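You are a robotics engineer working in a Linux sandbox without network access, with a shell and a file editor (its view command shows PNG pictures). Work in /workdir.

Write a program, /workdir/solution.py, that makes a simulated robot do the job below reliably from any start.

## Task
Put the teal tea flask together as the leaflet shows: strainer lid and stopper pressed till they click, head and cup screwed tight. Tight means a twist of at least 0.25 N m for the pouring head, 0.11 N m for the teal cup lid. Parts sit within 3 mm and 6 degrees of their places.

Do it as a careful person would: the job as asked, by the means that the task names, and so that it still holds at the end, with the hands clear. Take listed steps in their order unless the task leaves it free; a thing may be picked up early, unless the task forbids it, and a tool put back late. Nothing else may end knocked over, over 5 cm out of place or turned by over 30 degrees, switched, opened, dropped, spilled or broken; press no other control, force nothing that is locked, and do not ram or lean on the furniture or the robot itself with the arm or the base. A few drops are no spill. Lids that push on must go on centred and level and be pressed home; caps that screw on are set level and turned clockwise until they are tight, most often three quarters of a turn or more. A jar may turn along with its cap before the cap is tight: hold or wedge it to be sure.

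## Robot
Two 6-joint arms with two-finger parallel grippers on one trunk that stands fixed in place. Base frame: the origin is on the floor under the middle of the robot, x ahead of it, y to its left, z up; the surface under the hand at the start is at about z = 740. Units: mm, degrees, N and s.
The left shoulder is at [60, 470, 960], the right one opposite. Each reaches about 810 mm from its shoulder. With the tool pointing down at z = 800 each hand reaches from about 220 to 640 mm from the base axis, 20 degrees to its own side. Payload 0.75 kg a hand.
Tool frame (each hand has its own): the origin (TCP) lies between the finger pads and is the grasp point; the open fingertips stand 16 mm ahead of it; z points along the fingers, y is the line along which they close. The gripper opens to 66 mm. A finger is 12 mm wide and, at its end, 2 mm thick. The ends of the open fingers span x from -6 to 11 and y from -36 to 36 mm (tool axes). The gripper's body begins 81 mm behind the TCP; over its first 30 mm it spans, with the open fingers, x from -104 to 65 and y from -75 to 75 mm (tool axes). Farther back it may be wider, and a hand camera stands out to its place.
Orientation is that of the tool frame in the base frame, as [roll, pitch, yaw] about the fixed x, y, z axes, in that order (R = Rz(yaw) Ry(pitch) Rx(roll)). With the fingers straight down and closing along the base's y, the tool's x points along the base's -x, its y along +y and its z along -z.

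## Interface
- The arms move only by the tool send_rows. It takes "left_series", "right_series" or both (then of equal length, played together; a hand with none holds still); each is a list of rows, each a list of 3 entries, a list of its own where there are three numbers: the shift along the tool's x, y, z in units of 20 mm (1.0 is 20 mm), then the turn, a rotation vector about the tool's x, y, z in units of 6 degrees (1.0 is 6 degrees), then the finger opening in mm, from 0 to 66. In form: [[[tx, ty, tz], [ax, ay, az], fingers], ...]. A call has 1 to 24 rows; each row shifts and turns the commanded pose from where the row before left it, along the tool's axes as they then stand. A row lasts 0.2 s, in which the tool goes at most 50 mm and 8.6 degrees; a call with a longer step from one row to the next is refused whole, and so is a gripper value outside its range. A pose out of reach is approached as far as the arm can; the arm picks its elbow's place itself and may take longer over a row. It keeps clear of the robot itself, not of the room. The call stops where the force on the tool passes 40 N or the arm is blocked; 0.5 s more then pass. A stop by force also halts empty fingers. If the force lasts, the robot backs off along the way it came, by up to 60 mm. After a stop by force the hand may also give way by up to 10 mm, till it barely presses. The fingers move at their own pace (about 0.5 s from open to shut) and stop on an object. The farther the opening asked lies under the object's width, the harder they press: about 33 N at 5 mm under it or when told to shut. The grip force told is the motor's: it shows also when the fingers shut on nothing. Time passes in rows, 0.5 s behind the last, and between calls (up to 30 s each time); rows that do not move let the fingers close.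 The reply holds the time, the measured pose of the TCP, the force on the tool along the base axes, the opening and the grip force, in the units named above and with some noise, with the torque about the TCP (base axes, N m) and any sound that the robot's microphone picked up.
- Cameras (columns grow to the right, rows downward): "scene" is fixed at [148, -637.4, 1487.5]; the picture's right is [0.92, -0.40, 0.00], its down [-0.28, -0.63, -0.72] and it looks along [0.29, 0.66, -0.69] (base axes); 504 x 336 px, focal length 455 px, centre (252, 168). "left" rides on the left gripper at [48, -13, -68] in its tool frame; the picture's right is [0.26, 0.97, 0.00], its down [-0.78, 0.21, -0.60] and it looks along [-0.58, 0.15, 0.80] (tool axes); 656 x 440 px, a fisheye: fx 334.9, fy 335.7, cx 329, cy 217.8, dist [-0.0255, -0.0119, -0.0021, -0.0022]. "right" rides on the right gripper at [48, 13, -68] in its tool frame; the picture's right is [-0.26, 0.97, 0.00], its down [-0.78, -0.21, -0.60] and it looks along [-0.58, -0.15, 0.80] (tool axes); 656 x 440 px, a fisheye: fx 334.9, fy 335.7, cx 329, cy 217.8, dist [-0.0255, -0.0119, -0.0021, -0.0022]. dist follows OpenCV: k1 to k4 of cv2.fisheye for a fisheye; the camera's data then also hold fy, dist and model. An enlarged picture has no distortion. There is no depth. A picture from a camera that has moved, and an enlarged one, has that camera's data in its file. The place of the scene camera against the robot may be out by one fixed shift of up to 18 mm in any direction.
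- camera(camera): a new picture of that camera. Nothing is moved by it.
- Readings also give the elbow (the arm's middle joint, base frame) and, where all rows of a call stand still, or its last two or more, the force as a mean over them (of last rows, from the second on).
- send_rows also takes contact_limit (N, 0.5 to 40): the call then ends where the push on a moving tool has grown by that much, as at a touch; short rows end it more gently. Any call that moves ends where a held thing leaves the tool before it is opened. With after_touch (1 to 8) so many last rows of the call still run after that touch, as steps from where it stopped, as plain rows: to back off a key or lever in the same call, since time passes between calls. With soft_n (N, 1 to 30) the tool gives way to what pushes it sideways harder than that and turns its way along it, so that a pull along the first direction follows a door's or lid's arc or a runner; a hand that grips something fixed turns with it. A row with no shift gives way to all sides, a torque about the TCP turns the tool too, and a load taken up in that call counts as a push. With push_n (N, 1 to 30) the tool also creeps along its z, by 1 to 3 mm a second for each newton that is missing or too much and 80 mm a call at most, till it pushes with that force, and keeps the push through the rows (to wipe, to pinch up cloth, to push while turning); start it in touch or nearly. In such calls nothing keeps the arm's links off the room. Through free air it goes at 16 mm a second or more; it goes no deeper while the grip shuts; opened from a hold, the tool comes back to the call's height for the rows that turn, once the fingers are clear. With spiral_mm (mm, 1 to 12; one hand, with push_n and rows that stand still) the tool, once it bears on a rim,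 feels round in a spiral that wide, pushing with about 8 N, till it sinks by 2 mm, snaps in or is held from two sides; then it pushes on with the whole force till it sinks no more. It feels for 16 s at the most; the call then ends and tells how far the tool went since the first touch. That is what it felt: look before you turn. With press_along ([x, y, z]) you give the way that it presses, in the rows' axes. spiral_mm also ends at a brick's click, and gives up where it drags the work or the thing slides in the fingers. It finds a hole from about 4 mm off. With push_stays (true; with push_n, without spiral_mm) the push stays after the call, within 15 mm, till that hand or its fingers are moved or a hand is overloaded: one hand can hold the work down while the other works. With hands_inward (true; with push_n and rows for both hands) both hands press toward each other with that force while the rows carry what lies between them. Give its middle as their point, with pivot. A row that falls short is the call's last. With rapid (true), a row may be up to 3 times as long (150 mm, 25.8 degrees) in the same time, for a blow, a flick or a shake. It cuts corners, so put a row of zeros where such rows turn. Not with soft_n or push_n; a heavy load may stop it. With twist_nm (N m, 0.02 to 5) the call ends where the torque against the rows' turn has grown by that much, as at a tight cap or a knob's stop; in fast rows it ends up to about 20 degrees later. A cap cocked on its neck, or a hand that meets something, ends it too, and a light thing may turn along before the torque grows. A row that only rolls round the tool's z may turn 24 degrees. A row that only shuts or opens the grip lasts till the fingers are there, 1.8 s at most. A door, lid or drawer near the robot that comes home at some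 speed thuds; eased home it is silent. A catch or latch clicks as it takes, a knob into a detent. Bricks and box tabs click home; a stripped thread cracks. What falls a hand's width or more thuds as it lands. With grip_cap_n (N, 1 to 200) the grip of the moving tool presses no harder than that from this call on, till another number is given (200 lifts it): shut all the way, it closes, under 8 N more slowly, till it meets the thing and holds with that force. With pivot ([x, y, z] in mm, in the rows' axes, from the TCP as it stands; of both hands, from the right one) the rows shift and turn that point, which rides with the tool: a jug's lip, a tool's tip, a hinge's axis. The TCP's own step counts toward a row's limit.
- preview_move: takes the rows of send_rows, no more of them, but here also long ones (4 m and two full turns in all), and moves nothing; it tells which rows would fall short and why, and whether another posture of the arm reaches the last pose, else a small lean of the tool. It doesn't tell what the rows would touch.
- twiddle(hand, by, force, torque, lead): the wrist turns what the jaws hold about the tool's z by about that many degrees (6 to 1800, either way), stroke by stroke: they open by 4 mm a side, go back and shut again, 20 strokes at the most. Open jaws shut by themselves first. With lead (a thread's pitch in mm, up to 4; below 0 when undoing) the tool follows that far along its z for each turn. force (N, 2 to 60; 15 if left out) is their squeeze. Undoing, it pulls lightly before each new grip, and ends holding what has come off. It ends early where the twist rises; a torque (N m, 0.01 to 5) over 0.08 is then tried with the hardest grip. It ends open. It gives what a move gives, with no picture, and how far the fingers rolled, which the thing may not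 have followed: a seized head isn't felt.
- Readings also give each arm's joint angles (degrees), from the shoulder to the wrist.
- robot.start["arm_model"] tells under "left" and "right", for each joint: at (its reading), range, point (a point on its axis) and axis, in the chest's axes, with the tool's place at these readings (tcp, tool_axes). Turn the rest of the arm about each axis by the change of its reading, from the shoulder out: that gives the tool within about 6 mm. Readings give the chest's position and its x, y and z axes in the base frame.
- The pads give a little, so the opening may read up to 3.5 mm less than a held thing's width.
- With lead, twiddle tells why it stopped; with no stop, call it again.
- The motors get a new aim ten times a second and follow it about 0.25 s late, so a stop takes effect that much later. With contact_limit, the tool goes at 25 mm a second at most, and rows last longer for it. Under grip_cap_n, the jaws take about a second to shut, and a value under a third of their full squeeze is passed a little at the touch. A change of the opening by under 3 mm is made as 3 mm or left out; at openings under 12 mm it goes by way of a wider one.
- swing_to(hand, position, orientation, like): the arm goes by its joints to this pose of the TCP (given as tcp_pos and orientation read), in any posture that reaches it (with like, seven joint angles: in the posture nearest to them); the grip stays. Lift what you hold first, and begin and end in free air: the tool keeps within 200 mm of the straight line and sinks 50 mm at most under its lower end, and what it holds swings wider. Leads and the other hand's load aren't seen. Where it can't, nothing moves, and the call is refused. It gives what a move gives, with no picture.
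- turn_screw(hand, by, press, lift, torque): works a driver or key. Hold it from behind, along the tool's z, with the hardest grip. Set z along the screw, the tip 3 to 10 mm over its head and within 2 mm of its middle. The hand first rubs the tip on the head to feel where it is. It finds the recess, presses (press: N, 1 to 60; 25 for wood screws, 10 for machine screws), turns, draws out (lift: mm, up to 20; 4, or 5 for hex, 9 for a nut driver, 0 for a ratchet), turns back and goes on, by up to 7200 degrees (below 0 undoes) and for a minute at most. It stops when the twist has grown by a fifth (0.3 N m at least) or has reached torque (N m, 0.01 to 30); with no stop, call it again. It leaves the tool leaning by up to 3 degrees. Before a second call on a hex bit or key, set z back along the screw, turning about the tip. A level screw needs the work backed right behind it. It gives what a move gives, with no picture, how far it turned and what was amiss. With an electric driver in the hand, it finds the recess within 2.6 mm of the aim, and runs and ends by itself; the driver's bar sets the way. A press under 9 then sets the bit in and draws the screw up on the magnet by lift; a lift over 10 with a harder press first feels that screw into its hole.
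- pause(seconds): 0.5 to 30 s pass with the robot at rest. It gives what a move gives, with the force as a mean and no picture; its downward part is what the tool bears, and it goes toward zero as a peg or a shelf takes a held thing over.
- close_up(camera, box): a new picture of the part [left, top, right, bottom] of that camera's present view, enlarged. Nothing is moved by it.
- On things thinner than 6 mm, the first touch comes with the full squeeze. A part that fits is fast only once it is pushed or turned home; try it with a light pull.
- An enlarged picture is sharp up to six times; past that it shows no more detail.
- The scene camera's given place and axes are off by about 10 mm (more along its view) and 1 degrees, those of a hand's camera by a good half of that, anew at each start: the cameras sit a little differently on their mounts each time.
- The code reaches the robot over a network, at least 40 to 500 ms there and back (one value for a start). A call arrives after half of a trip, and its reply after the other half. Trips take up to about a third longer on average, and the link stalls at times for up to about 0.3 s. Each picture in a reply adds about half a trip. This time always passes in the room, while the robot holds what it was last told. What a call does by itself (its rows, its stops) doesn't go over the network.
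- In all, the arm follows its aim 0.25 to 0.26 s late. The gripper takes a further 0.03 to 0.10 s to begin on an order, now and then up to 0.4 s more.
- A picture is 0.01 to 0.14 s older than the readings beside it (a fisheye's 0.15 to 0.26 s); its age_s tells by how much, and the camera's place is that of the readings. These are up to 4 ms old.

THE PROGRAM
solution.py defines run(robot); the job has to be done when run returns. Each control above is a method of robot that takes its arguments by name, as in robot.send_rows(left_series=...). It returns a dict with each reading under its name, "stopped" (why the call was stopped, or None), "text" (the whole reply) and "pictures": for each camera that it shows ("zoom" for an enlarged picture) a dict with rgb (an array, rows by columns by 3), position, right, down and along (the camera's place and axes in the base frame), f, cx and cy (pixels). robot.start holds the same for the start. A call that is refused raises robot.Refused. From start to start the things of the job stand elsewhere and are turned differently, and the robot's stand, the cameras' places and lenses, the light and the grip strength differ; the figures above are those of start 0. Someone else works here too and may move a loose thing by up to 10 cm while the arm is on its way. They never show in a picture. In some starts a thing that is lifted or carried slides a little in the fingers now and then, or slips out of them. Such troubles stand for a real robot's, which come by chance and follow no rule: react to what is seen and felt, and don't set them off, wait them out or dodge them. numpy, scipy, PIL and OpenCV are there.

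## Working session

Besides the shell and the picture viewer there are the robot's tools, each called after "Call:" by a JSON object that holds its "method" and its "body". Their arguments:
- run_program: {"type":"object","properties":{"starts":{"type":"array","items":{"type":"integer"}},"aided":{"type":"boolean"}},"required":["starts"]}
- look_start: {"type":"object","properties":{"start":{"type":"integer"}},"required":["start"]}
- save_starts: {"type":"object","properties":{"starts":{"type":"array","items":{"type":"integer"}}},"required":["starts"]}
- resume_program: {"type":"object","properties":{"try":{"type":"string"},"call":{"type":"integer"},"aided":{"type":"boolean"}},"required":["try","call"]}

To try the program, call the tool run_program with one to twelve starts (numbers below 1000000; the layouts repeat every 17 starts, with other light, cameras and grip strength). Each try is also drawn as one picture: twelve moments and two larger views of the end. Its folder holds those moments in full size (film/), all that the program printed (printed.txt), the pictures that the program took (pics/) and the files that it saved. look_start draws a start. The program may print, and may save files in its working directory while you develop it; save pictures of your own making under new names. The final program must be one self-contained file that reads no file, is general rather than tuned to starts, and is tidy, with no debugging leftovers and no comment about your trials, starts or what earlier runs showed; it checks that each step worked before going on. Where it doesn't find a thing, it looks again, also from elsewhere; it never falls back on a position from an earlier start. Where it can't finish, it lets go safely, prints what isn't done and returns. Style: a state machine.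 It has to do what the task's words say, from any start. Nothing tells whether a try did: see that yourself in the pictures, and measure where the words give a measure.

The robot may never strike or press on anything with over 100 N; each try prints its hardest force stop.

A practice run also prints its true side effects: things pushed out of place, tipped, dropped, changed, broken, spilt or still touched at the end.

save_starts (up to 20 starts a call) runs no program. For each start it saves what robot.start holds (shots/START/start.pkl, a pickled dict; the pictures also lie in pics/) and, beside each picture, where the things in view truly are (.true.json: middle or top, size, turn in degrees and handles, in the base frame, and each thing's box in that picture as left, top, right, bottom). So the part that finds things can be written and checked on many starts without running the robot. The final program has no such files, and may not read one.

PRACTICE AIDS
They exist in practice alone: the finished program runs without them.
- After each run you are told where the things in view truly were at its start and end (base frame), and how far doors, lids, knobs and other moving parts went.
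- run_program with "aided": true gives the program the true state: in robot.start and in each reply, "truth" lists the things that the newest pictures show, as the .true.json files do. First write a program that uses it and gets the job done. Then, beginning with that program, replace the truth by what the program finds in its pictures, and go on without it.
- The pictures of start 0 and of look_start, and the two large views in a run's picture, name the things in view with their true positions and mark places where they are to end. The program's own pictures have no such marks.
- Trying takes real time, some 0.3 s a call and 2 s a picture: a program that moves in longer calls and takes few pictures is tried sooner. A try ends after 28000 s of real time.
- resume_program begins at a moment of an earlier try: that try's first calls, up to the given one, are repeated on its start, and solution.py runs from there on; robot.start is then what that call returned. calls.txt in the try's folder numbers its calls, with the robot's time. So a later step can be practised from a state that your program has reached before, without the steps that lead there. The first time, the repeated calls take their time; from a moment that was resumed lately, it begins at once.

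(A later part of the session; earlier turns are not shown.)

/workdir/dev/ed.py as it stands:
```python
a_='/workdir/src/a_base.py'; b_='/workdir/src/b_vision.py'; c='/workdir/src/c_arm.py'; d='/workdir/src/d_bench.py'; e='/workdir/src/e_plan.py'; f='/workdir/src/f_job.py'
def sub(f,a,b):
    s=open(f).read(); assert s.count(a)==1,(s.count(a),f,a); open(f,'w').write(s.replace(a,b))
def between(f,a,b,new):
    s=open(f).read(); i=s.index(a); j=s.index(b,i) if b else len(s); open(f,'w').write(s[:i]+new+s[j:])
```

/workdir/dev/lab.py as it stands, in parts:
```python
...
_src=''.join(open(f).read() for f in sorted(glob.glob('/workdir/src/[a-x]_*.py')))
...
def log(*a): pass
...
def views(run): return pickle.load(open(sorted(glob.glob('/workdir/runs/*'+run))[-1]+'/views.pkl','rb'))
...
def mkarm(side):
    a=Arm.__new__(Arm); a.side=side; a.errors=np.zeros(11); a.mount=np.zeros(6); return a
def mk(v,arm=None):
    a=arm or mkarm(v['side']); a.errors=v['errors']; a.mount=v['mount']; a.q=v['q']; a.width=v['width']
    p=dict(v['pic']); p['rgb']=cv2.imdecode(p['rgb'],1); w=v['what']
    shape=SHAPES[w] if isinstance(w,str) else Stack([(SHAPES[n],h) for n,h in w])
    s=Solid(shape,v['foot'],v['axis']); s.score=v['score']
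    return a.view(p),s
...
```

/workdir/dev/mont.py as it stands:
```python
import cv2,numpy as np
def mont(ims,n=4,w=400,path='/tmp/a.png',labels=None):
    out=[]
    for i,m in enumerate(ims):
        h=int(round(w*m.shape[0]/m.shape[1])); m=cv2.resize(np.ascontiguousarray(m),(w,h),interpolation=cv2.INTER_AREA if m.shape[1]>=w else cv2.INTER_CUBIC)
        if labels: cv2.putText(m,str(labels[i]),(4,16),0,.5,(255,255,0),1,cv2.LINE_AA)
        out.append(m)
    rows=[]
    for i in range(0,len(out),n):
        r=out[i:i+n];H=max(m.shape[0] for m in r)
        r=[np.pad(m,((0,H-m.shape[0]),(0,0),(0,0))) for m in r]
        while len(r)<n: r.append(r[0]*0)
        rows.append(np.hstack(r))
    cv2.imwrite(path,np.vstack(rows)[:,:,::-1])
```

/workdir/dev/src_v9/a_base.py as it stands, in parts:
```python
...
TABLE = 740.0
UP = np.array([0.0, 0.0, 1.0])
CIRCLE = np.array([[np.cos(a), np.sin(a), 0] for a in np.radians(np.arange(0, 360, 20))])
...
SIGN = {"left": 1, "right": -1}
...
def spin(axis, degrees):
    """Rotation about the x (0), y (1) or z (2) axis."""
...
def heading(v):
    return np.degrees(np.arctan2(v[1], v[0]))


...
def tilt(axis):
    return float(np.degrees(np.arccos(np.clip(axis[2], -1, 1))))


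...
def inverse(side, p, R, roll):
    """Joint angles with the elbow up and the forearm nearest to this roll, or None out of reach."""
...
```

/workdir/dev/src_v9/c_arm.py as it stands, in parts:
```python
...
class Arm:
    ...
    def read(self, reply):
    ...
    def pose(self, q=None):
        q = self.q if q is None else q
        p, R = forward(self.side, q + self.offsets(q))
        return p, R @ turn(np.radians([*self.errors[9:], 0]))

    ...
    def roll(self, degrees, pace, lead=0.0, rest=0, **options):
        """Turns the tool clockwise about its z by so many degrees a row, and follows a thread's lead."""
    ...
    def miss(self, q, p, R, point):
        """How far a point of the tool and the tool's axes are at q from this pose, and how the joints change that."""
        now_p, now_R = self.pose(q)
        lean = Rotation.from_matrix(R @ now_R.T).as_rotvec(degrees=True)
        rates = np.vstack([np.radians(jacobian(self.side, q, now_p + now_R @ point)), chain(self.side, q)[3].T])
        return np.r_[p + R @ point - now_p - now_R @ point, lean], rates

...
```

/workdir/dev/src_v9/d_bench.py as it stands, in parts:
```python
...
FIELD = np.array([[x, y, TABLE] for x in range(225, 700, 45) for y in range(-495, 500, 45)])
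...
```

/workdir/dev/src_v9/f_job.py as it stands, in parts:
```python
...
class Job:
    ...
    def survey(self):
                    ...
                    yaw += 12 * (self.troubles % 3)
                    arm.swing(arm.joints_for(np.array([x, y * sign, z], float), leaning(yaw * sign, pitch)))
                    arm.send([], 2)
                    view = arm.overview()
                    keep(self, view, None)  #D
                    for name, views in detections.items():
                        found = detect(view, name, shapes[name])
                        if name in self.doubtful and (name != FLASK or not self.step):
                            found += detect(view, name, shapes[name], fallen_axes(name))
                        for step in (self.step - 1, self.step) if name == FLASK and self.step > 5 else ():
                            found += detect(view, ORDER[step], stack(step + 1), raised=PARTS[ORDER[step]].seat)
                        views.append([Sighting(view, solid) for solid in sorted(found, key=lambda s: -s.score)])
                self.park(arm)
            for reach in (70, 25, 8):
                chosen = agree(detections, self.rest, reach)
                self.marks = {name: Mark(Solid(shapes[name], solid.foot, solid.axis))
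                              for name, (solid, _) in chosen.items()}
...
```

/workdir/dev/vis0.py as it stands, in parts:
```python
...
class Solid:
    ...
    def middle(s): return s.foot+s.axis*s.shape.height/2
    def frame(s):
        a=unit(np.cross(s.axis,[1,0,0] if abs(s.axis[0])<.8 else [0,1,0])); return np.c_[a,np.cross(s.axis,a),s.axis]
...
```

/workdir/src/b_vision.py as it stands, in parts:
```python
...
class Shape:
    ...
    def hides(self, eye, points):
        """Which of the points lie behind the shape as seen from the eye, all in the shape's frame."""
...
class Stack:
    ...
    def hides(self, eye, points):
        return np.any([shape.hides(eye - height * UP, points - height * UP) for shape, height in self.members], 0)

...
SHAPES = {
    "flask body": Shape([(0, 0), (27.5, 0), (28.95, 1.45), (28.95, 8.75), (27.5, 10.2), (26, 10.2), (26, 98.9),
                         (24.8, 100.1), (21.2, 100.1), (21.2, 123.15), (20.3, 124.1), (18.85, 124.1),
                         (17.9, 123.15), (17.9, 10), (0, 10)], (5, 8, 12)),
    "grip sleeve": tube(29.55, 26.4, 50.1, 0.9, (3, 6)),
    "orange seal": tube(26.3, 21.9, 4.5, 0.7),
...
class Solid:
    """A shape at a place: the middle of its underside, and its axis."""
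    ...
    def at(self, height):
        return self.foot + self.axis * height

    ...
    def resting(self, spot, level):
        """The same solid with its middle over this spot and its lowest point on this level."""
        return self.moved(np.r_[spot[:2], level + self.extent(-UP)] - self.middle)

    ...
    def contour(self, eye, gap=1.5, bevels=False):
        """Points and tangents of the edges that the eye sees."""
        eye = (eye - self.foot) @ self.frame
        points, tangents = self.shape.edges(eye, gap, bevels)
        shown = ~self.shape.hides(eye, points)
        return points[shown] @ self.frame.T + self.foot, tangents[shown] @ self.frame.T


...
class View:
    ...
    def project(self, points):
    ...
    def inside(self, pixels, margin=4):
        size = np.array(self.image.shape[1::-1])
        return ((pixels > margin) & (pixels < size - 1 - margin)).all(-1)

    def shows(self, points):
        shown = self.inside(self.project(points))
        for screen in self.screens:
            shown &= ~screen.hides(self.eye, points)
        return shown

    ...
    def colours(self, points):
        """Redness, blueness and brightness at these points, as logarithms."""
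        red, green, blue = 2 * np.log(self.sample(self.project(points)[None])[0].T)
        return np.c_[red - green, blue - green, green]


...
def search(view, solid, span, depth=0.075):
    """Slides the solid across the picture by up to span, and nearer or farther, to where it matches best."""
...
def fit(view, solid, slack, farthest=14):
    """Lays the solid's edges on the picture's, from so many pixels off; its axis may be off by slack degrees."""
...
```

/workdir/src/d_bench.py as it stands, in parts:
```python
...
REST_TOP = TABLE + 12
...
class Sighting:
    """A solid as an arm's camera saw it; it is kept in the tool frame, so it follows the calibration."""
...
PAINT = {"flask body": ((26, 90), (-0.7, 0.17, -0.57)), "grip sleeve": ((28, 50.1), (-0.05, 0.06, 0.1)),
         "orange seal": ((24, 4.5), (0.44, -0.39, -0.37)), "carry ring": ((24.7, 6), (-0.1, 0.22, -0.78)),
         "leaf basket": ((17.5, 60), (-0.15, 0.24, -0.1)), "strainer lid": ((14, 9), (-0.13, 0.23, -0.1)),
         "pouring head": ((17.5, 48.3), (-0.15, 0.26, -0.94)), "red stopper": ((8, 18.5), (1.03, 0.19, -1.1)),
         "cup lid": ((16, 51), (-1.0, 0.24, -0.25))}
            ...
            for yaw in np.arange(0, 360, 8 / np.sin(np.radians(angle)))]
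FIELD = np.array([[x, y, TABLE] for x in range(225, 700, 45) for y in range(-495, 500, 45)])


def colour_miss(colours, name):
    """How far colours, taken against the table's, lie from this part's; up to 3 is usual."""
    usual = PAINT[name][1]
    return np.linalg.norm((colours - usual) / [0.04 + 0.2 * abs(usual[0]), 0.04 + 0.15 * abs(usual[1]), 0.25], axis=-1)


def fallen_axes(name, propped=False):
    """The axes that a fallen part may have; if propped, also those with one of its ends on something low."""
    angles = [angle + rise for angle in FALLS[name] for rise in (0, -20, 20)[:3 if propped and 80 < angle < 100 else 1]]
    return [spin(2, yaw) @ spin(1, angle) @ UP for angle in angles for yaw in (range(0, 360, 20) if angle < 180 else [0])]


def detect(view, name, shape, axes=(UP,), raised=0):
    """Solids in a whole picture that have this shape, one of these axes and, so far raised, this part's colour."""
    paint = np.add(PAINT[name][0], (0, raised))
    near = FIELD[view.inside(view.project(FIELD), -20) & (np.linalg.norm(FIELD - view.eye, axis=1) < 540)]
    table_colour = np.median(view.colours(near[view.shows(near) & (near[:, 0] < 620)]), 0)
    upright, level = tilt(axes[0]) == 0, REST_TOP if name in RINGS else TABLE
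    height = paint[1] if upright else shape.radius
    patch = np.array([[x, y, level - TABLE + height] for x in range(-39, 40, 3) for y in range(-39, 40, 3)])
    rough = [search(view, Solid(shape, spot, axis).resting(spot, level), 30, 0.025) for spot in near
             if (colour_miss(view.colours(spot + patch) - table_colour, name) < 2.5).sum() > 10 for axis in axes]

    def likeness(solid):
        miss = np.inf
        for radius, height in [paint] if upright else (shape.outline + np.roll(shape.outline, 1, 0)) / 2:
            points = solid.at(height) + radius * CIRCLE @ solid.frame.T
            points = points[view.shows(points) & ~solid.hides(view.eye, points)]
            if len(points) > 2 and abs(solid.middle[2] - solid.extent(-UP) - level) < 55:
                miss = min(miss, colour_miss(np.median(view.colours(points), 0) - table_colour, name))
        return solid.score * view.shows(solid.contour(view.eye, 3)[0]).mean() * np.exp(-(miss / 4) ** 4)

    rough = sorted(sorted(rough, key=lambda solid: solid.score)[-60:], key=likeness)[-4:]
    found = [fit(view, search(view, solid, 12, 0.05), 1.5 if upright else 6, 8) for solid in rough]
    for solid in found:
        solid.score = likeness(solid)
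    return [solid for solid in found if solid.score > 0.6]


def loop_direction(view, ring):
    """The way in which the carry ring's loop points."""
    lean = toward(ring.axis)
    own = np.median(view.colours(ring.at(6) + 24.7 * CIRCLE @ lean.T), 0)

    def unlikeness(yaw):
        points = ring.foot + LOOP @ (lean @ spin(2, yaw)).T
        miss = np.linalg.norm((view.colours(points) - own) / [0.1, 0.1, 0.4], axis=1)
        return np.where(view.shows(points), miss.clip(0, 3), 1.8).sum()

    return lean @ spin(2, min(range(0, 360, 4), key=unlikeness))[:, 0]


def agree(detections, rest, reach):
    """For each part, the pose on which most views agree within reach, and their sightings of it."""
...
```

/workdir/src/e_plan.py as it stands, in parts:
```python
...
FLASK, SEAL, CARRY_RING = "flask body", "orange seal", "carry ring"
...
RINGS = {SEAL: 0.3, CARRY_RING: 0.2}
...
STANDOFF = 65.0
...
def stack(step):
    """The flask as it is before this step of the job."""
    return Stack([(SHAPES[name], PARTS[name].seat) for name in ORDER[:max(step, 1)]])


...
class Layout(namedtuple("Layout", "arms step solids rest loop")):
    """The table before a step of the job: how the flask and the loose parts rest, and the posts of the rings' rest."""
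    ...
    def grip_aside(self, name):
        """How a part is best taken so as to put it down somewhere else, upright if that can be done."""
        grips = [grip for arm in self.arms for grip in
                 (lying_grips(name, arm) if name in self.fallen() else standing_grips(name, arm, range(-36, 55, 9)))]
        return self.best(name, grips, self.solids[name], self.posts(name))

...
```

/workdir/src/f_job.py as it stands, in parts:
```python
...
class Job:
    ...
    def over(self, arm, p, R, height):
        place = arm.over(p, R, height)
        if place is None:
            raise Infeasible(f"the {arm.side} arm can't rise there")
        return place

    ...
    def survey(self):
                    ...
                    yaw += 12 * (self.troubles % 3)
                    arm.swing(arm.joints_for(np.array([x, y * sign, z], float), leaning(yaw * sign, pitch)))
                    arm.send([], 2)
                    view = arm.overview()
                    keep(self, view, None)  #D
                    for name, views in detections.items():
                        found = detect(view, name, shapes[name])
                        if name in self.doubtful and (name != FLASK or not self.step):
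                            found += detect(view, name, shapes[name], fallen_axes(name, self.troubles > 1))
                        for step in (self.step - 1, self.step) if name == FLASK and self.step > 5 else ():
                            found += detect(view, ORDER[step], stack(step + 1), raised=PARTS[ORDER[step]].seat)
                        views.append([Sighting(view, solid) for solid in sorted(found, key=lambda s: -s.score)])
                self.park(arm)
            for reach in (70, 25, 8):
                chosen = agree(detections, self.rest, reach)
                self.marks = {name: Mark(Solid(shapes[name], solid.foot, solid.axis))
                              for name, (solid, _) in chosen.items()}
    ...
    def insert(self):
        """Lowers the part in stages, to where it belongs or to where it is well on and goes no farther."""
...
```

```bash
cd /workdir && cat > dev/fall2.py <<'E'
import sys; sys.path.insert(0,'/workdir/dev')
from lab import *
from multiprocessing import Pool
def axis(t,y): return spin(2,y)@spin(1,t)@UP
def surveys(run,n):
    """the fisheye views taken after picture n (and before the next one)"""
    return [v for v in views(run) if 'dist' in v['pic'] and v['n']==n]
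CASES=[('054_start201',39,(353,237),86,-8),('054_start201',40,(353,237),86,-8),('054_start206',34,(367,9),86,-2),('054_start206',39,(452,-371),86,-133),('054_start206',40,(452,-371),86,-133),('052_start123',0,(589,-69),66,-148),('052_start123',1,(589,-69),66,-148)]
if __name__=='__main__':
    ims=[]
    for run,n,xy,t,y in CASES[:1]+CASES[2:4]+CASES[5:6]:
        sh=SHAPES['leaf basket']; true=Solid(sh,[0,0,0],axis(t,y)).resting(np.array(xy,float),TABLE); print(run,n)
        for v in surveys(run,n)[:14]:
            view,_=mk(v); pts=true.contour(view.eye,3)[0]; vis=view.shows(pts).mean()
            if vis<.5: continue
            near=FIELD[view.inside(view.project(FIELD),-20)&(np.linalg.norm(FIELD-view.eye,axis=1)<540)]
            tc=np.median(view.colours(near[view.shows(near)&(near[:,0]<620)]),0)
            r=search(view,true,10,.025); f=fit(view,r,6,8); miss=[]
            for radius,height in (sh.outline+np.roll(sh.outline,1,0))/2:
                p=f.at(height)+radius*CIRCLE@f.frame.T; p=p[view.shows(p)&~f.hides(view.eye,p)]
                if len(p)>2: miss.append(colour_miss(np.median(view.colours(p),0)-tc,'leaf basket'))
            D=sorted(detect(view,'leaf basket',sh,fallen_axes('leaf basket',True)),key=lambda s:-s.score)
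            print('  %-5s dist %3.0f vis %.2f rough %.2f fit %.2f colour %.1f |'%(v['side'],np.linalg.norm(true.middle-view.eye),vis,r.score,f.score,min(miss)),' '.join('%.2f t%d y%d (%d,%d)'%(s.score,tilt(s.axis),heading(s.axis),*s.middle[:2]) for s in D[:3]))
            u=view.project(true.middle)[0].astype(int); im=cv2.copyMakeBorder(view.picture['rgb'],60,60,60,60,0)[u[1]+10:u[1]+110,u[0]+10:u[0]+110]; ims.append(im)
    mont(ims,9,140,'/tmp/a.png')
E
python3 dev/fall2.py
```

```text
054_start201 39
  left  dist 434 vis 0.71 rough 0.42 fit 0.88 colour 0.9 | 
  left  dist 372 vis 1.00 rough 0.45 fit 0.80 colour 0.6 | 0.72 t104 y-3 (355,234) 0.71 t106 y-3 (356,234)
  left  dist 385 vis 1.00 rough 0.46 fit 0.76 colour 0.7 | 0.82 t108 y-103 (288,-120) 0.61 t87 y179 (281,-131)
  right dist 583 vis 1.00 rough 0.35 fit 0.68 colour 1.5 | 
  right dist 565 vis 1.00 rough 0.42 fit 0.92 colour 1.0 | 0.70 t85 y-18 (294,14) 0.62 t69 y157 (292,16) 0.62 t174 y95 (293,20)
  left  dist 381 vis 0.78 rough 0.48 fit 0.90 colour 0.6 | 0.85 t106 y-101 (242,-96) 0.62 t105 y100 (222,373)
  left  dist 392 vis 0.74 rough 0.48 fit 0.80 colour 0.8 | 0.76 t178 y26 (274,-60) 0.68 t105 y178 (274,-74) 0.64 t66 y162 (274,-74)
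  right dist 557 vis 1.00 rough 0.40 fit 0.82 colour 0.9 | 0.77 t107 y100 (234,1) 0.68 t107 y177 (203,27) 0.67 t105 y-160 (183,33)
054_start206 34
  left  dist 586 vis 1.00 rough 0.34 fit 0.61 colour 1.1 | 0.69 t105 y71 (691,195) 0.67 t103 y-19 (623,245) 0.66 t68 y-119 (683,203)
  left  dist 423 vis 1.00 rough 0.38 fit 0.68 colour 1.1 | 
  left  dist 427 vis 0.79 rough 0.49 fit 0.87 colour 0.7 | 0.72 t64 y-77 (359,51) 0.61 t176 y-48 (350,66) 0.61 t176 y-49 (350,66)
  right dist 589 vis 1.00 rough 0.40 fit 0.80 colour 1.2 | 
  right dist 420 vis 1.00 rough 0.40 fit 0.82 colour 0.7 | 0.83 t107 y159 (367,11) 0.76 t90 y-79 (689,-131) 0.72 t103 y19 (363,14)
  left  dist 408 vis 1.00 rough 0.44 fit 0.76 colour 0.8 | 0.61 t85 y-140 (271,73)
  left  dist 340 vis 1.00 rough 0.53 fit 0.90 colour 0.4 | 0.89 t84 y-1 (376,3) 0.88 t84 y-1 (376,3) 0.86 t69 y-1 (375,4)
  right dist 402 vis 1.00 rough 0.49 fit 0.77 colour 0.6 | 0.78 t104 y100 (286,156) 0.77 t86 y0 (363,11) 0.77 t86 y0 (363,11)
  right dist 338 vis 1.00 rough 0.49 fit 0.91 colour 0.7 | 0.92 t83 y-1 (374,10) 0.92 t84 y-1 (374,10) 0.72 t65 y160 (372,114)
054_start206 39
  left  dist 699 vis 1.00 rough 0.46 fit 0.75 colour 1.1 | 0.66 t106 y-19 (729,49)
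  right dist 386 vis 1.00 rough 0.46 fit 0.73 colour 0.6 | 0.80 t177 y-140 (453,-369) 0.67 t85 y59 (453,-371) 0.67 t86 y-139 (451,-367)
  right dist 420 vis 0.63 rough 0.41 fit 0.92 colour 1.2 | 
  right dist 451 vis 1.00 rough 0.38 fit 0.77 colour 1.2 | 0.84 t107 y44 (348,199) 0.79 t106 y42 (352,214) 0.78 t104 y43 (353,220)
  right dist 355 vis 1.00 rough 0.44 fit 0.84 colour 0.7 | 0.77 t102 y43 (450,-375) 0.63 t67 y120 (657,10) 0.60 t65 y119 (665,20)
  right dist 493 vis 1.00 rough 0.47 fit 0.89 colour 0.9 | 
052_start123 0
  left  dist 675 vis 1.00 rough 0.40 fit 0.87 colour 1.2 | 0.85 t178 y164 (361,440) 0.83 t178 y160 (361,440) 0.80 t178 y170 (360,440)
  right dist 576 vis 1.00 rough 0.51 fit 0.86 colour 1.7 | 
  right dist 431 vis 1.00 rough 0.53 fit 0.89 colour 1.1 | 0.90 t65 y-154 (596,-64) 0.87 t67 y-149 (594,-64) 0.81 t107 y120 (295,131)
  right dist 514 vis 1.00 rough 0.52 fit 0.88 colour 1.1 | 0.88 t65 y-150 (610,-61) 0.81 t101 y2 (608,-62) 0.71 t63 y-141 (612,-56)
  left  dist 542 vis 1.00 rough 0.47 fit 0.93 colour 0.9 | 0.69 t106 y-140 (571,-40) 0.64 t109 y-19 (568,-40)
  left  dist 422 vis 1.00 rough 0.45 fit 0.85 colour 0.9 | 
  left  dist 455 vis 0.90 rough 0.55 fit 0.78 colour 1.1 | 0.77 t65 y-153 (602,-77) 0.76 t65 y-153 (601,-77) 0.76 t65 y-153 (600,-76)
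  right dist 463 vis 0.84 rough 0.60 fit 0.89 colour 1.5 | 0.77 t65 y-157 (593,-64) 0.76 t65 y-146 (594,-54) 0.74 t105 y38 (567,-83)
  right dist 440 vis 1.00 rough 0.56 fit 0.86 colour 1.0 | 0.83 t66 y-153 (597,-71) 0.83 t66 y-153 (597,-71) 0.82 t66 y-153 (600,-71)
```

View /tmp/a.png

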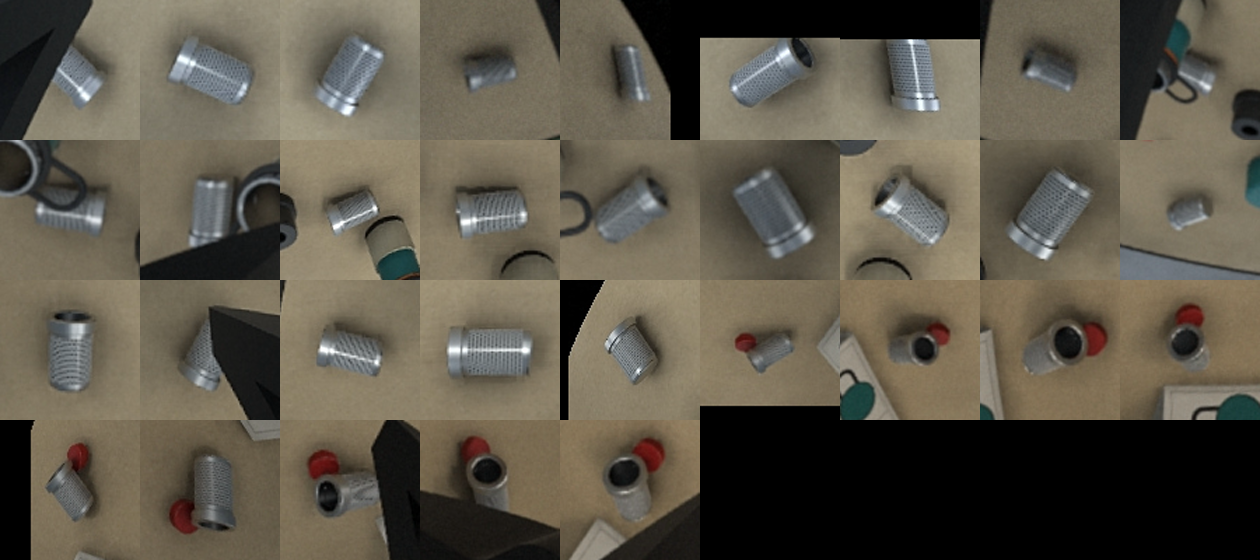

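```bash
cd /workdir && cat > dev/fall3.py <<'E'
import sys; sys.path.insert(0,'/workdir/dev')
from lab import *
from multiprocessing import Pool
import re
def load(run,n,k=0):
    V=[v for v in views(run) if 'dist' in v['pic'] and v['n']==n]
    arms={s:mkarm(s) for s in SIGN}
    return [mk(v,arms[v['side']])[0] for v in V[k:k+14]]
def cases():
    """surveys of dev runs after which a fallen or dropped part was noted at a close look"""
    out=[]
    for d in sorted(glob.glob('/workdir/runs/04[1-9]_*')+glob.glob('/workdir/runs/05[1-9]_*')):
        if not os.path.exists(d+'/views.pkl'): continue
        pic=0; last=None
        for l in open(d+'/log.txt'):
            m=re.search(r'\[pic (\d+)\]',l)
            if m: pic=int(m.group(1))
            if re.search(r'\d survey \{',l): last=pic
            if 'gripped' in l: last=None
            m=re.search(r'note (.*) score ([\d.]+) \[.*\] \[(.*)\] ([\d.]+)',l)
            if m and last is not None and float(m.group(4))>10:
                out.append((os.path.basename(d),last,m.group(1),tuple(np.array(m.group(3).split(),float)[:2].round()),round(float(m.group(4))))); last=None
    return out
if __name__=='__main__':
    for c in cases(): print(c)
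E
python3 dev/fall3.py | sed 's/np.float64//g'
```

```text
('041_start8', 3, 'leaf basket', ((567.0), (-103.0)), 88)
('043_start55', 7, 'leaf basket', ((597.0), (46.0)), 86)
('044_start61', 1, 'cup lid', ((499.0), (-376.0)), 179)
('044_start61', 7, 'cup lid', ((424.0), (-313.0)), 90)
('044_start61', 9, 'cup lid', ((423.0), (-314.0)), 90)
('044_start61', 10, 'cup lid', ((423.0), (-314.0)), 90)
('044_start61', 12, 'cup lid', ((424.0), (-313.0)), 90)
('045_start47', 0, 'orange seal', ((327.0), (26.0)), 39)
('047_start104', 5, 'leaf basket', ((345.0), (-4.0)), 87)
('047_start107', 6, 'leaf basket', ((449.0), (-358.0)), 87)
('049_start60', 1, 'cup lid', ((197.0), (115.0)), 90)
('053_start123', 1, 'leaf basket', ((612.0), (-55.0)), 65)
('053_start123', 3, 'leaf basket', ((603.0), (-51.0)), 65)
('054_start200', 3, 'flask body', ((492.0), (-61.0)), 91)
('054_start201', 43, 'leaf basket', ((324.0), (241.0)), 86)
('054_start202', 36, 'leaf basket', ((596.0), (250.0)), 87)
('054_start206', 34, 'leaf basket', ((337.0), (10.0)), 86)
('054_start206', 41, 'leaf basket', ((473.0), (-349.0)), 86)
('054_start208', 2, 'flask body', ((301.0), (223.0)), 92)
('054_start208', 47, 'leaf basket', ((451.0), (61.0)), 86)
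('054_start209', 55, 'pouring head', ((240.0), (181.0)), 97)
('054_start210', 36, 'leaf basket', ((287.0), (-65.0)), 86)
```

```bash
cd /workdir && awk '/DROP orange/{s=1} s' runs/054_start207/log.txt | grep -v "settle\|other\|-- call [0-9]* \(recover\|survey\|arrange\)" | cut -c1-330 | head -9 | sed "s/'[a-z]* //g"; python3 - <<'E'
import sys; sys.path.insert(0,'/workdir/dev')
from fall3 import *
n=max(v['n'] for v in views('054_start207') if 'dist' in v['pic']); ims=[]
for view in load('054_start207',n):
    p=np.array([420,143,748.])
    if view.shows(p[None])[0] and np.linalg.norm(p-view.eye)<420:
        u=view.project(p)[0].astype(int); ims.append(cv2.copyMakeBorder(view.picture['rgb'],60,60,60,60,0)[u[1]+20:u[1]+100,u[0]+20:u[0]+100])
mont(ims[:5],5,180,'/tmp/a.png')
E
```

```text
 550 DROP orange seal how 2 [386.28 133.48 924.68]
 552    HEARD thud
 555 TROUBLE dropped on purpose
 660 survey {lid': (5, 404.0, -174.0), lid': (5, 426.0, 143.0), head': (3, 471.0, 33.0), stopper': (2, 383.0, -11.0), ring': (2, 479.0, 337.0), basket': (3, 378.0, -96.0), body': (2, 278.0, 16.0)}
 733 survey {lid': (8, 404.0, -174.0), stopper': (6, 383.0, -11.0), seal': (7, 420.0, 143.0, 16, 169), head': (7, 471.0, 33.0), basket': (7, 378.0, -96.0), ring': (4, 479.0, 336.0), body': (5, 279.0, 16.0)}
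 733 -- call 175 take
 735 TROUBLE no hand has room to take the orange seal
 822 survey {lid': (5, 427.0, 142.0), stopper': (4, 383.0, -12.0), lid': (4, 404.0, -174.0), head': (3, 471.0, 32.0), ring': (3, 479.0, 335.0), basket': (3, 379.0, -97.0), body': (2, 279.0, 16.0)}
 910 survey {stopper': (8, 382.0, -12.0), lid': (9, 426.0, 142.0), lid': (7, 404.0, -174.0), head': (7, 471.0, 32.0), ring': (5, 479.0, 335.0), basket': (7, 378.0, -97.0), body': (5, 279.0, 15.0)}
```

View /tmp/a.png

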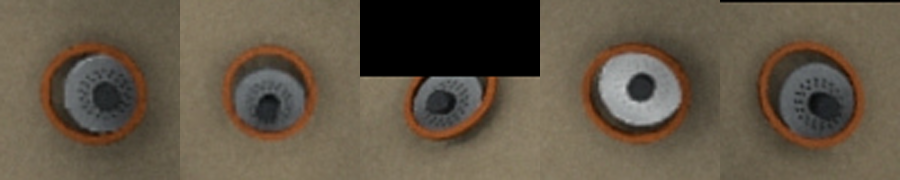

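```bash
cd /workdir && cat > /tmp/e3.py <<'E'
exec(open('/workdir/dev/ed.py').read())
sub(d,'''FIELD = np.array([[x, y, TABLE] for x in range(225, 700, 45) for y in range(-495, 500, 45)])
''','''FIELD = np.array([[x, y, TABLE] for x in range(225, 700, 45) for y in range(-495, 500, 45)])
FINE_FIELD = np.array([[[x, y, TABLE] for y in range(-520, 521, 5)] for x in range(180, 700, 5)])
''')
between(d,'def detect(view','    def likeness(solid):','''def near_field(view):
    """The spots of the table that a whole picture shows from near enough, and the table's colour in it."""
    near = FIELD[view.inside(view.project(FIELD), -20) & (np.linalg.norm(FIELD - view.eye, axis=1) < 540)]
    return near, np.median(view.colours(near[view.shows(near) & (near[:, 0] < 620)]), 0)


def likely_places(views, name):
    """The few places at which a patch of this part's colour stands out from the table in most views."""
    shape, counts = SHAPES[name], 0
    points = FINE_FIELD.reshape(-1, 3) + min(shape.radius, shape.height / 2) * UP
    for view in views:
        shown = view.shows(points) & (np.linalg.norm(points - view.eye, axis=1) < 600)
        counts += np.float32([shown & (colour_miss(view.colours(points) - near_field(view)[1], name) < 2.5), shown])
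    share = (counts[0] / (counts[1] + 1)).reshape(FINE_FIELD.shape[:2])
    salience, places = cv2.blur(share, (7, 7)) - cv2.blur(share, (21, 21)), []
    for _ in range(5):
        places.append(FINE_FIELD[np.unravel_index(salience.argmax(), salience.shape)])
        salience[np.linalg.norm(FINE_FIELD - places[-1], axis=2) < 45] = -1
    return places


def detect(view, name, shape, axes=(UP,), raised=0, place=None):
    """Solids in a whole picture, or at one place, with this shape, one of these axes and this part's colour."""
    paint, (near, table_colour) = np.add(PAINT[name][0], (0, raised)), near_field(view)
    upright, level = tilt(axes[0]) == 0, REST_TOP if name in RINGS else TABLE
    height = paint[1] if upright else shape.radius
    patch = np.array([[x, y, level - TABLE + height] for x in range(-39, 40, 3) for y in range(-39, 40, 3)])
    spots = near if place is None else [place] * int(view.inside(view.project(place))[0])
    rough = [search(view, Solid(shape, spot, axis).resting(spot, level), 30 if place is None else 18, 0.025)
             for spot in spots if (colour_miss(view.colours(spot + patch) - table_colour, name) < 2.5).sum() > 10
             for axis in axes]

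''')
E
python3 /tmp/e3.py; cat > dev/fall4.py <<'E'
from fall3 import *
def job(c):
    cv2.setNumThreads(1); run,n,name,xy,t=c; V=load(run,n)[:8]; sh=SHAPES[name]; out=[]
    t0=time.process_time(); F=[detect(v,name,sh)+detect(v,name,sh,fallen_axes(name)) for v in V]; t1=time.process_time()
    P=likely_places(V,name); G=[f+[s for p in P for s in detect(v,name,sh,fallen_axes(name,True),place=p)] for v,f in zip(V,F)]; t2=time.process_time()
    for H in (F,G):
        ch=agree({name:[[Sighting(v,s) for s in sorted(f,key=lambda s:-s.score)] for v,f in zip(V,H)]},[[0,0,1,1]],8)
        if name in ch: s,g=ch[name]; out.append('n%d (%4.0f,%4.0f) t%3.0f %s'%(len(g),*s.foot[:2],tilt(s.axis),'ok ' if np.linalg.norm(s.foot[:2]-xy)<14 else 'BAD'))
        else: out.append('missing')
    dist=[np.linalg.norm(p[:2]-xy) for p in P]
    return '%-13s %-12s (%4.0f,%4.0f) t%3d | old %-26s| new %-26s| rank %d d%.0f  %.0fs %.0fs'%(run,name,*xy,t,*out,np.argmin(dist),min(dist),t1-t0,t2-t1)
if __name__=='__main__':
    C=[c for c in cases() if c[:2] not in (('044_start61',9),('044_start61',10))]+[('054_start201',n,'leaf basket',(324,241),86) for n in (38,39,40,41)]+[('054_start206',n,'leaf basket',(473,-349),86) for n in (39,40)]+[('052_start123',n,'leaf basket',(612,-55),65) for n in (0,1,2)]
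    with Pool(4) as Q:
        for r in Q.imap(job,[c for c in C if load(*c[:2])]): print(r,flush=True)
E
cd dev && timeout 560 python3 fall4.py
```

```text
041_start8    leaf basket  ( 567,-103) t 88 | old n2 ( 566,-104) t 87 ok    | new n4 ( 565,-104) t 87 ok    | rank 0 d23  18s 17s
043_start55   leaf basket  ( 597,  46) t 86 | old n2 ( 596,  45) t 88 ok    | new n4 ( 596,  45) t 87 ok    | rank 0 d18  16s 20s
044_start61   cup lid      ( 499,-376) t179 | old n2 ( 497,-376) t180 ok    | new n4 ( 497,-376) t180 ok    | rank 0 d21  7s 10s
044_start61   cup lid      ( 424,-313) t 90 | old n3 ( 424,-313) t 89 ok    | new n4 ( 424,-313) t 89 ok    | rank 0 d27  11s 18s
044_start61   cup lid      ( 424,-313) t 90 | old n3 ( 424,-313) t 89 ok    | new n4 ( 424,-313) t 89 ok    | rank 0 d27  9s 17s
045_start47   orange seal  ( 327,  26) t 39 | old n4 ( 326,  26) t 38 ok    | new n6 ( 326,  25) t 39 ok    | rank 0 d3  7s 7s
047_start104  leaf basket  ( 345,  -4) t 87 | old n2 ( 346,  -4) t 86 ok    | new n4 ( 346,  -4) t 86 ok    | rank 0 d26  15s 19s
047_start107  leaf basket  ( 449,-358) t 87 | old n1 ( 446,-358) t 85 ok    | new n3 ( 446,-357) t 86 ok    | rank 1 d30  15s 18s
049_start60   cup lid      ( 197, 115) t 90 | old n2 ( 199, 115) t 91 ok    | new n2 ( 198, 117) t 84 ok    | rank 0 d30  8s 10s
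053_start123  leaf basket  ( 612, -55) t 65 | old n1 ( 359, 437) t180 BAD   | new n4 ( 612, -62) t 64 ok    | rank 2 d9  16s 18s
053_start123  leaf basket  ( 603, -51) t 65 | old n1 ( 358, 437) t180 BAD   | new n4 ( 602, -50) t 66 ok    | rank 3 d12  16s 21s
054_start200  flask body   ( 492, -61) t 91 | old n3 ( 492, -58) t 91 ok    | new n5 ( 492, -58) t 91 ok    | rank 3 d22  17s 30s
054_start201  leaf basket  ( 324, 241) t 86 | old n1 ( 325, 253) t 86 ok    | new n2 ( 378, 186) t108 BAD   | rank 0 d21  17s 22s
054_start202  leaf basket  ( 596, 250) t 87 | old n3 ( 598, 248) t 86 ok    | new n5 ( 598, 248) t 87 ok    | rank 0 d26  20s 21s
054_start206  leaf basket  ( 337,  10) t 86 | old n1 ( 339,  -2) t 89 ok    | new n2 ( 340, -20) t105 BAD   | rank 0 d33  19s 18s
054_start206  leaf basket  ( 473,-349) t 86 | old n1 ( 453,-371) t180 BAD   | new n2 ( 463,-321) t104 BAD   | rank 0 d28  19s 15s
054_start208  flask body   ( 301, 223) t 92 | old n3 ( 299, 223) t 92 ok    | new n4 ( 299, 224) t 92 ok    | rank 1 d37  16s 21s
054_start208  leaf basket  ( 451,  61) t 86 | old n1 ( 361, 438) t180 BAD   | new n3 ( 451,  60) t 86 ok    | rank 0 d24  17s 14s
054_start209  pouring head ( 240, 181) t 97 | old n3 ( 240, 181) t 96 ok    | new n5 ( 239, 181) t 97 ok    | rank 0 d16  24s 17s
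054_start210  leaf basket  ( 287, -65) t 86 | old n2 ( 288, -61) t 87 ok    | new n3 ( 287, -65) t 88 ok    | rank 0 d30  15s 16s
054_start201  leaf basket  ( 324, 241) t 86 | old n1 ( 280,-134) t180 BAD   | new n3 ( 327, 214) t100 BAD   | rank 0 d21  16s 19s
054_start201  leaf basket  ( 324, 241) t 86 | old n1 ( 276,-103) t 88 BAD   | new n2 ( 325, 209) t102 BAD   | rank 0 d21  13s 16s
054_start201  leaf basket  ( 324, 241) t 86 | old n1 ( 326, 253) t 86 ok    | new n2 ( 324, 240) t 84 ok    | rank 0 d21  15s 16s
054_start201  leaf basket  ( 324, 241) t 86 | old n1 ( 282,-135) t180 BAD   | new n2 ( 378, 185) t108 BAD   | rank 0 d21  14s 16s
054_start206  leaf basket  ( 473,-349) t 86 | old n1 ( 452,-370) t180 BAD   | new n1 ( 453,-370) t180 BAD   | rank 0 d35  15s 13s
054_start206  leaf basket  ( 473,-349) t 86 | old n1 ( 655, 193) t 90 BAD   | new n2 ( 470,-346) t 87 ok    | rank 1 d21  15s 14s
052_start123  leaf basket  ( 612, -55) t 65 | old n1 ( 360, 440) t180 BAD   | new n4 ( 612, -58) t 65 ok    | rank 0 d9  11s 12s
052_start123  leaf basket  ( 612, -55) t 65 | old n1 ( 358, 437) t180 BAD   | new n4 ( 611, -59) t 65 ok    | rank 2 d9  11s 12s
052_start123  leaf basket  ( 612, -55) t 65 | old n1 ( 358, 437) t180 BAD   | new n4 ( 611, -60) t 64 ok    | rank 2 d16  11s 12s
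```

```bash
cd /workdir && cat > dev/fall5.py <<'E'
from fall3 import *
import lab
def job(c):
    cv2.setNumThreads(1); run,n,name,xy,t=c; V=load(run,n)[:8]; sh=SHAPES[name]; out=[]
    p=min(likely_places(V,name),key=lambda p:np.linalg.norm(p[:2]-xy))
    for step,top in ((20,4),(20,12),(10,4),(10,10)):
        src=lab._src[lab._src.index('def detect('):lab._src.index('def loop_direction')].replace('[-4:]','[-%d:]'%top); ns=dict(vars(lab)); exec(src,ns)
        axes=[spin(2,y)@spin(1,a)@UP for a in (86,66,106) for y in range(0,360,step)]+[-UP]; t0=time.process_time()
        H=[ns['detect'](v,name,sh,axes,place=p) for v in V]
        ch=agree({name:[[Sighting(v,s) for s in sorted(f,key=lambda s:-s.score)] for v,f in zip(V,H)]},[[0,0,1,1]],8)
        if name in ch: s,g=ch[name]; out.append('n%d t%3.0f %s %.0fs'%(len(g),tilt(s.axis),'ok ' if np.linalg.norm(s.foot[:2]-xy)<14 else 'BAD',time.process_time()-t0))
        else: out.append('missing       ')
    return '%-13s %2d '%(run,n)+' | '.join(out)
C=[c for c in cases() if c[2]=='leaf basket' and c[0]>'047']+[('054_start201',n,'leaf basket',(324,241),86) for n in (38,39,41)]+[('054_start206',n,'leaf basket',(473,-349),86) for n in (39,40)]
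with Pool(4) as Q:
    for r in Q.imap(job,C): print(r,flush=True)
E
cd dev && timeout 560 python3 fall5.py
```

```text
047_start104   5 n4 t 86 ok  3s | n4 t 86 ok  3s | n4 t 86 ok  3s | n4 t 86 ok  3s
047_start107   6 n3 t 86 ok  3s | n4 t 87 ok  3s | n3 t 86 ok  3s | n3 t 87 ok  4s
053_start123   1 n4 t 64 ok  4s | n4 t 64 ok  4s | n4 t 65 ok  4s | n5 t 65 ok  4s
053_start123   3 n4 t 66 ok  4s | n4 t 66 ok  4s | n4 t 66 ok  5s | n4 t 68 ok  4s
054_start201  43 n2 t108 BAD 4s | n3 t 85 ok  4s | n2 t 79 ok  4s | n2 t 79 ok  5s
054_start202  36 n4 t 87 ok  4s | n5 t 87 ok  4s | n5 t 87 ok  4s | n6 t 87 ok  5s
054_start206  34 n2 t105 BAD 4s | n2 t 96 ok  4s | n2 t108 BAD 4s | n2 t108 BAD 5s
054_start206  41 n2 t104 BAD 3s | n3 t 85 ok  3s | n2 t104 BAD 3s | n4 t 87 ok  4s
054_start208  47 n3 t 86 ok  3s | n3 t 86 ok  3s | n3 t 86 ok  4s | n4 t 85 ok  4s
054_start210  36 n2 t 87 ok  3s | n2 t 87 ok  3s | n1 t 86 ok  3s | n3 t 86 BAD 3s
054_start201  38 n3 t100 BAD 4s | n4 t102 BAD 4s | n2 t108 BAD 5s | n3 t100 BAD 6s
054_start201  39 n2 t102 BAD 3s | n3 t 88 ok  3s | n2 t109 BAD 5s | n2 t 94 BAD 5s
054_start201  41 n2 t108 BAD 4s | n2 t 95 BAD 5s | n2 t 79 ok  4s | n3 t 85 ok  5s
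054_start206  39 n1 t180 BAD 4s | n4 t 85 ok  4s | n3 t 85 ok  3s | n4 t 86 ok  4s
054_start206  40 n2 t 87 ok  2s | n3 t 70 ok  3s | n3 t 88 ok  3s | n3 t 88 ok  3s
```

```bash
cd /workdir && cat > /tmp/e4.py <<'E'
exec(open('/workdir/dev/ed.py').read())
sub(d,"key=likeness)[-4:]","key=likeness)[-4 if place is None else -12:]")
sub(f,"found += detect(view, name, shapes[name], fallen_axes(name, self.troubles > 1))","found += detect(view, name, shapes[name], fallen_axes(name))")
E
python3 /tmp/e4.py; cat dev/off.py | head -30; cat > /tmp/r1.py <<'E'
import sys; sys.path.insert(0,'/workdir/dev')
from lab import *
d=pickle.load(open('/workdir/runs/054_start206/st0272.pkl','rb'))
arms=[]
for v in d['arms']:
    a=mkarm(v['side']); vars(a).update(v); arms.append(a)
P=d['plain']; sol={k:Solid(stack(P['step']) if k==FLASK else SHAPES[k],f,d['axes'][k]) for k,f in d['marks'].items()}
L=Layout(arms,P['step'],sol,P['rest'],P['loop']); g=L.grip_aside('leaf basket'); arm=g.arm; R=g.R
p=sol['leaf basket'].at(g.height)-R@g.point; print(g.score,g.pitch,R[:,2],p,'now',arm.pose()[0],arm.q)
s=p-STANDOFF*R[:,2]; h=TABLE+stack(4).height+50; high=arm.over(s,R,h); print(high,s)
for u in np.linspace(0,1,7): print(inverse(arm.side,high+(s-high)*u,R,0))
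E
python3 /tmp/r1.py; grep -n -A6 "call 272" runs/054_start206/log.txt | cut -c1-160; sed -n 271,277p runs/054_start206/calls.txt; grep -n -A32 "^def inverse" src/a_base.py
```

```text
import sys,pickle,glob,types,time
import numpy as np
np.set_printoptions(linewidth=200,suppress=True,precision=2)
def lib(upto='y'):
    m=types.ModuleType('lib'); sys.modules['lib']=m
    src=''.join(open(f).read() for f in sorted(glob.glob('/workdir/src/[a-y]_*.py')) if f.split('/')[-1][0]<=upto)
    open('/tmp/lib.py','w').write(src); exec(compile(src,'/tmp/lib.py','exec'),m.__dict__); return m
TN={'teal flask body':'flask body','teal cup lid':'cup lid'}
def truth_feet(things):
    out={}
    for t in things:
        n=TN.get(t['name'],t['name']); c=np.array(t['centre'],float); c[2]=t['foot_top_z'][0] if 'foot_top_z' in t else c[2]-t['size'][2]/2
        if n=='carry ring': c[:2]-=14.5*np.array([np.cos(np.radians(t['yaw'])),np.sin(np.radians(t['yaw']))])
        out[n]=c
    return out
def fake_arms(L,n):
    r=types.SimpleNamespace(start=pickle.load(open(f'/workdir/shots/{n%17}/start.pkl','rb')))
    return {s:L.Arm(r,s) for s in L.SIGN}
def draw(view,solids,im=None,scale=1,col=(255,255,0)):
    import cv2
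    if im is None: im=cv2.resize(view.picture['rgb'],None,fx=scale,fy=scale,interpolation=cv2.INTER_CUBIC)
    for s in solids:
        pts,_=s.contour(view.eye,2.5); pts=pts[view.shows(pts)] if len(pts) else pts
        if len(pts):
            for u in (view.project(pts)+.5)*scale-.5: cv2.circle(im,(int(round(u[0])),int(round(u[1]))),0 if scale==1 else 1,col,-1)
    return im
19.741882996221825 -45 [ 0.61  0.34 -0.71] [ 431.48 -391.72  770.69] now [ 408.2  -396.24  834.5 ] [  6.29   9.42 126.94  17.59  34.44 120.6 ]
[ 391.83 -414.05  914.1 ] [ 391.83 -414.05  817.11]
[  -3.47  -12.25  146.4    74.85   23.17 -127.82]
[  -3.47   -9.11  147.69   85.24   22.4  -139.09]
[ -3.47  -5.67 148.76 -83.81 -22.46  29.08]
[ -3.47  -1.96 149.61 -73.21 -23.37  17.57]
[ -3.47   2.   150.23 -63.72 -25.06   7.18]
[ -3.47   6.18 150.6  -55.73 -27.36  -1.72]
[ -3.47  10.52 150.72 -49.26 -30.08  -9.1 ]
200:1054 -- call 272 arrange
201:1054 -- call 272 take
202-1054    grip leaf basket right score 20 yaw 68 pitch -45 errand [ 0.61  0.34 -0.71] 41
203-1061 TROUBLE a pose is out of the right arm's reach
204-1061 -- call 275 recover
205-1070 -- call 283 survey
206-1213 survey {'cup lid': (4, 532.0, -250.0), 'strainer lid': (4, 539.0, 180.0), 'red stopper': (4, 366.0, -221.0), 'flask body': (4, 330.0, 97.0), 'pouring h
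207-1343 survey {'red stopper': (7, 366.0, -221.0), 'strainer lid': (7, 539.0, 180.0), 'cup lid': (7, 532.0, -250.0), 'pouring head': (8, 458.0, -29.0), 'flask 
271 534.0 s send_rows
272 534.2 s close_up
273 538.0 s send_rows
274 540.2 s send_rows
275 544.5 s swing_to
276 547.8 s send_rows
277 548.7 s swing_to
109:def inverse(side, p, R, roll):
110-    """Joint angles with the elbow up and the forearm nearest to this roll, or None out of reach."""
111-    wrist = p - 200 * R[:, 2] - SHOULDER[side]
112-    out, distance, upper = np.hypot(*wrist[:2]), np.linalg.norm(wrist), np.hypot(60, 300)
113-    cosine = (upper ** 2 + distance ** 2 - 300 ** 2) / (2 * upper * distance)
114-    if abs(cosine) > 1:
115-        return None
116-    rise = np.arctan2(wrist[2], out) + np.arccos(cosine)
117-    q0, q1 = heading(wrist), np.degrees(np.arctan2(300, 60) - rise)
118-    q2 = 90 - q1 - heading([out - upper * np.cos(rise), wrist[2] - upper * np.sin(rise)])
119-    M = (spin(2, q0) @ spin(1, q1 + q2 - 90)).T @ R @ FLANGE.T
120-    q3, q4, q5 = heading([-M[2, 0], M[1, 0]]), tilt(M[::-1, 0]), heading([M[0, 2], M[0, 1]])
121-    if abs(wrap(q3 - roll)) > 90:
122-        q3, q4, q5 = wrap(q3 + 180), -q4, wrap(q5 + 180)
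123-    return np.array([q0, q1, q2, q3, q4, q5])
124-
125-
126-def lifted(side, q, rise):
127-    """The joint angles after the shoulder alone has lifted the TCP by about so much."""
128-    return q + np.array([0, np.degrees(rise / jacobian(side, q)[2, 1]), 0, 0, 0, 0])
129-
130-
131-def gravity_levers(side, q):
132-    """Level distance in metres by which the TCP overhangs each joint."""
133-    return -jacobian(side, q)[2] / 1000
134-
```

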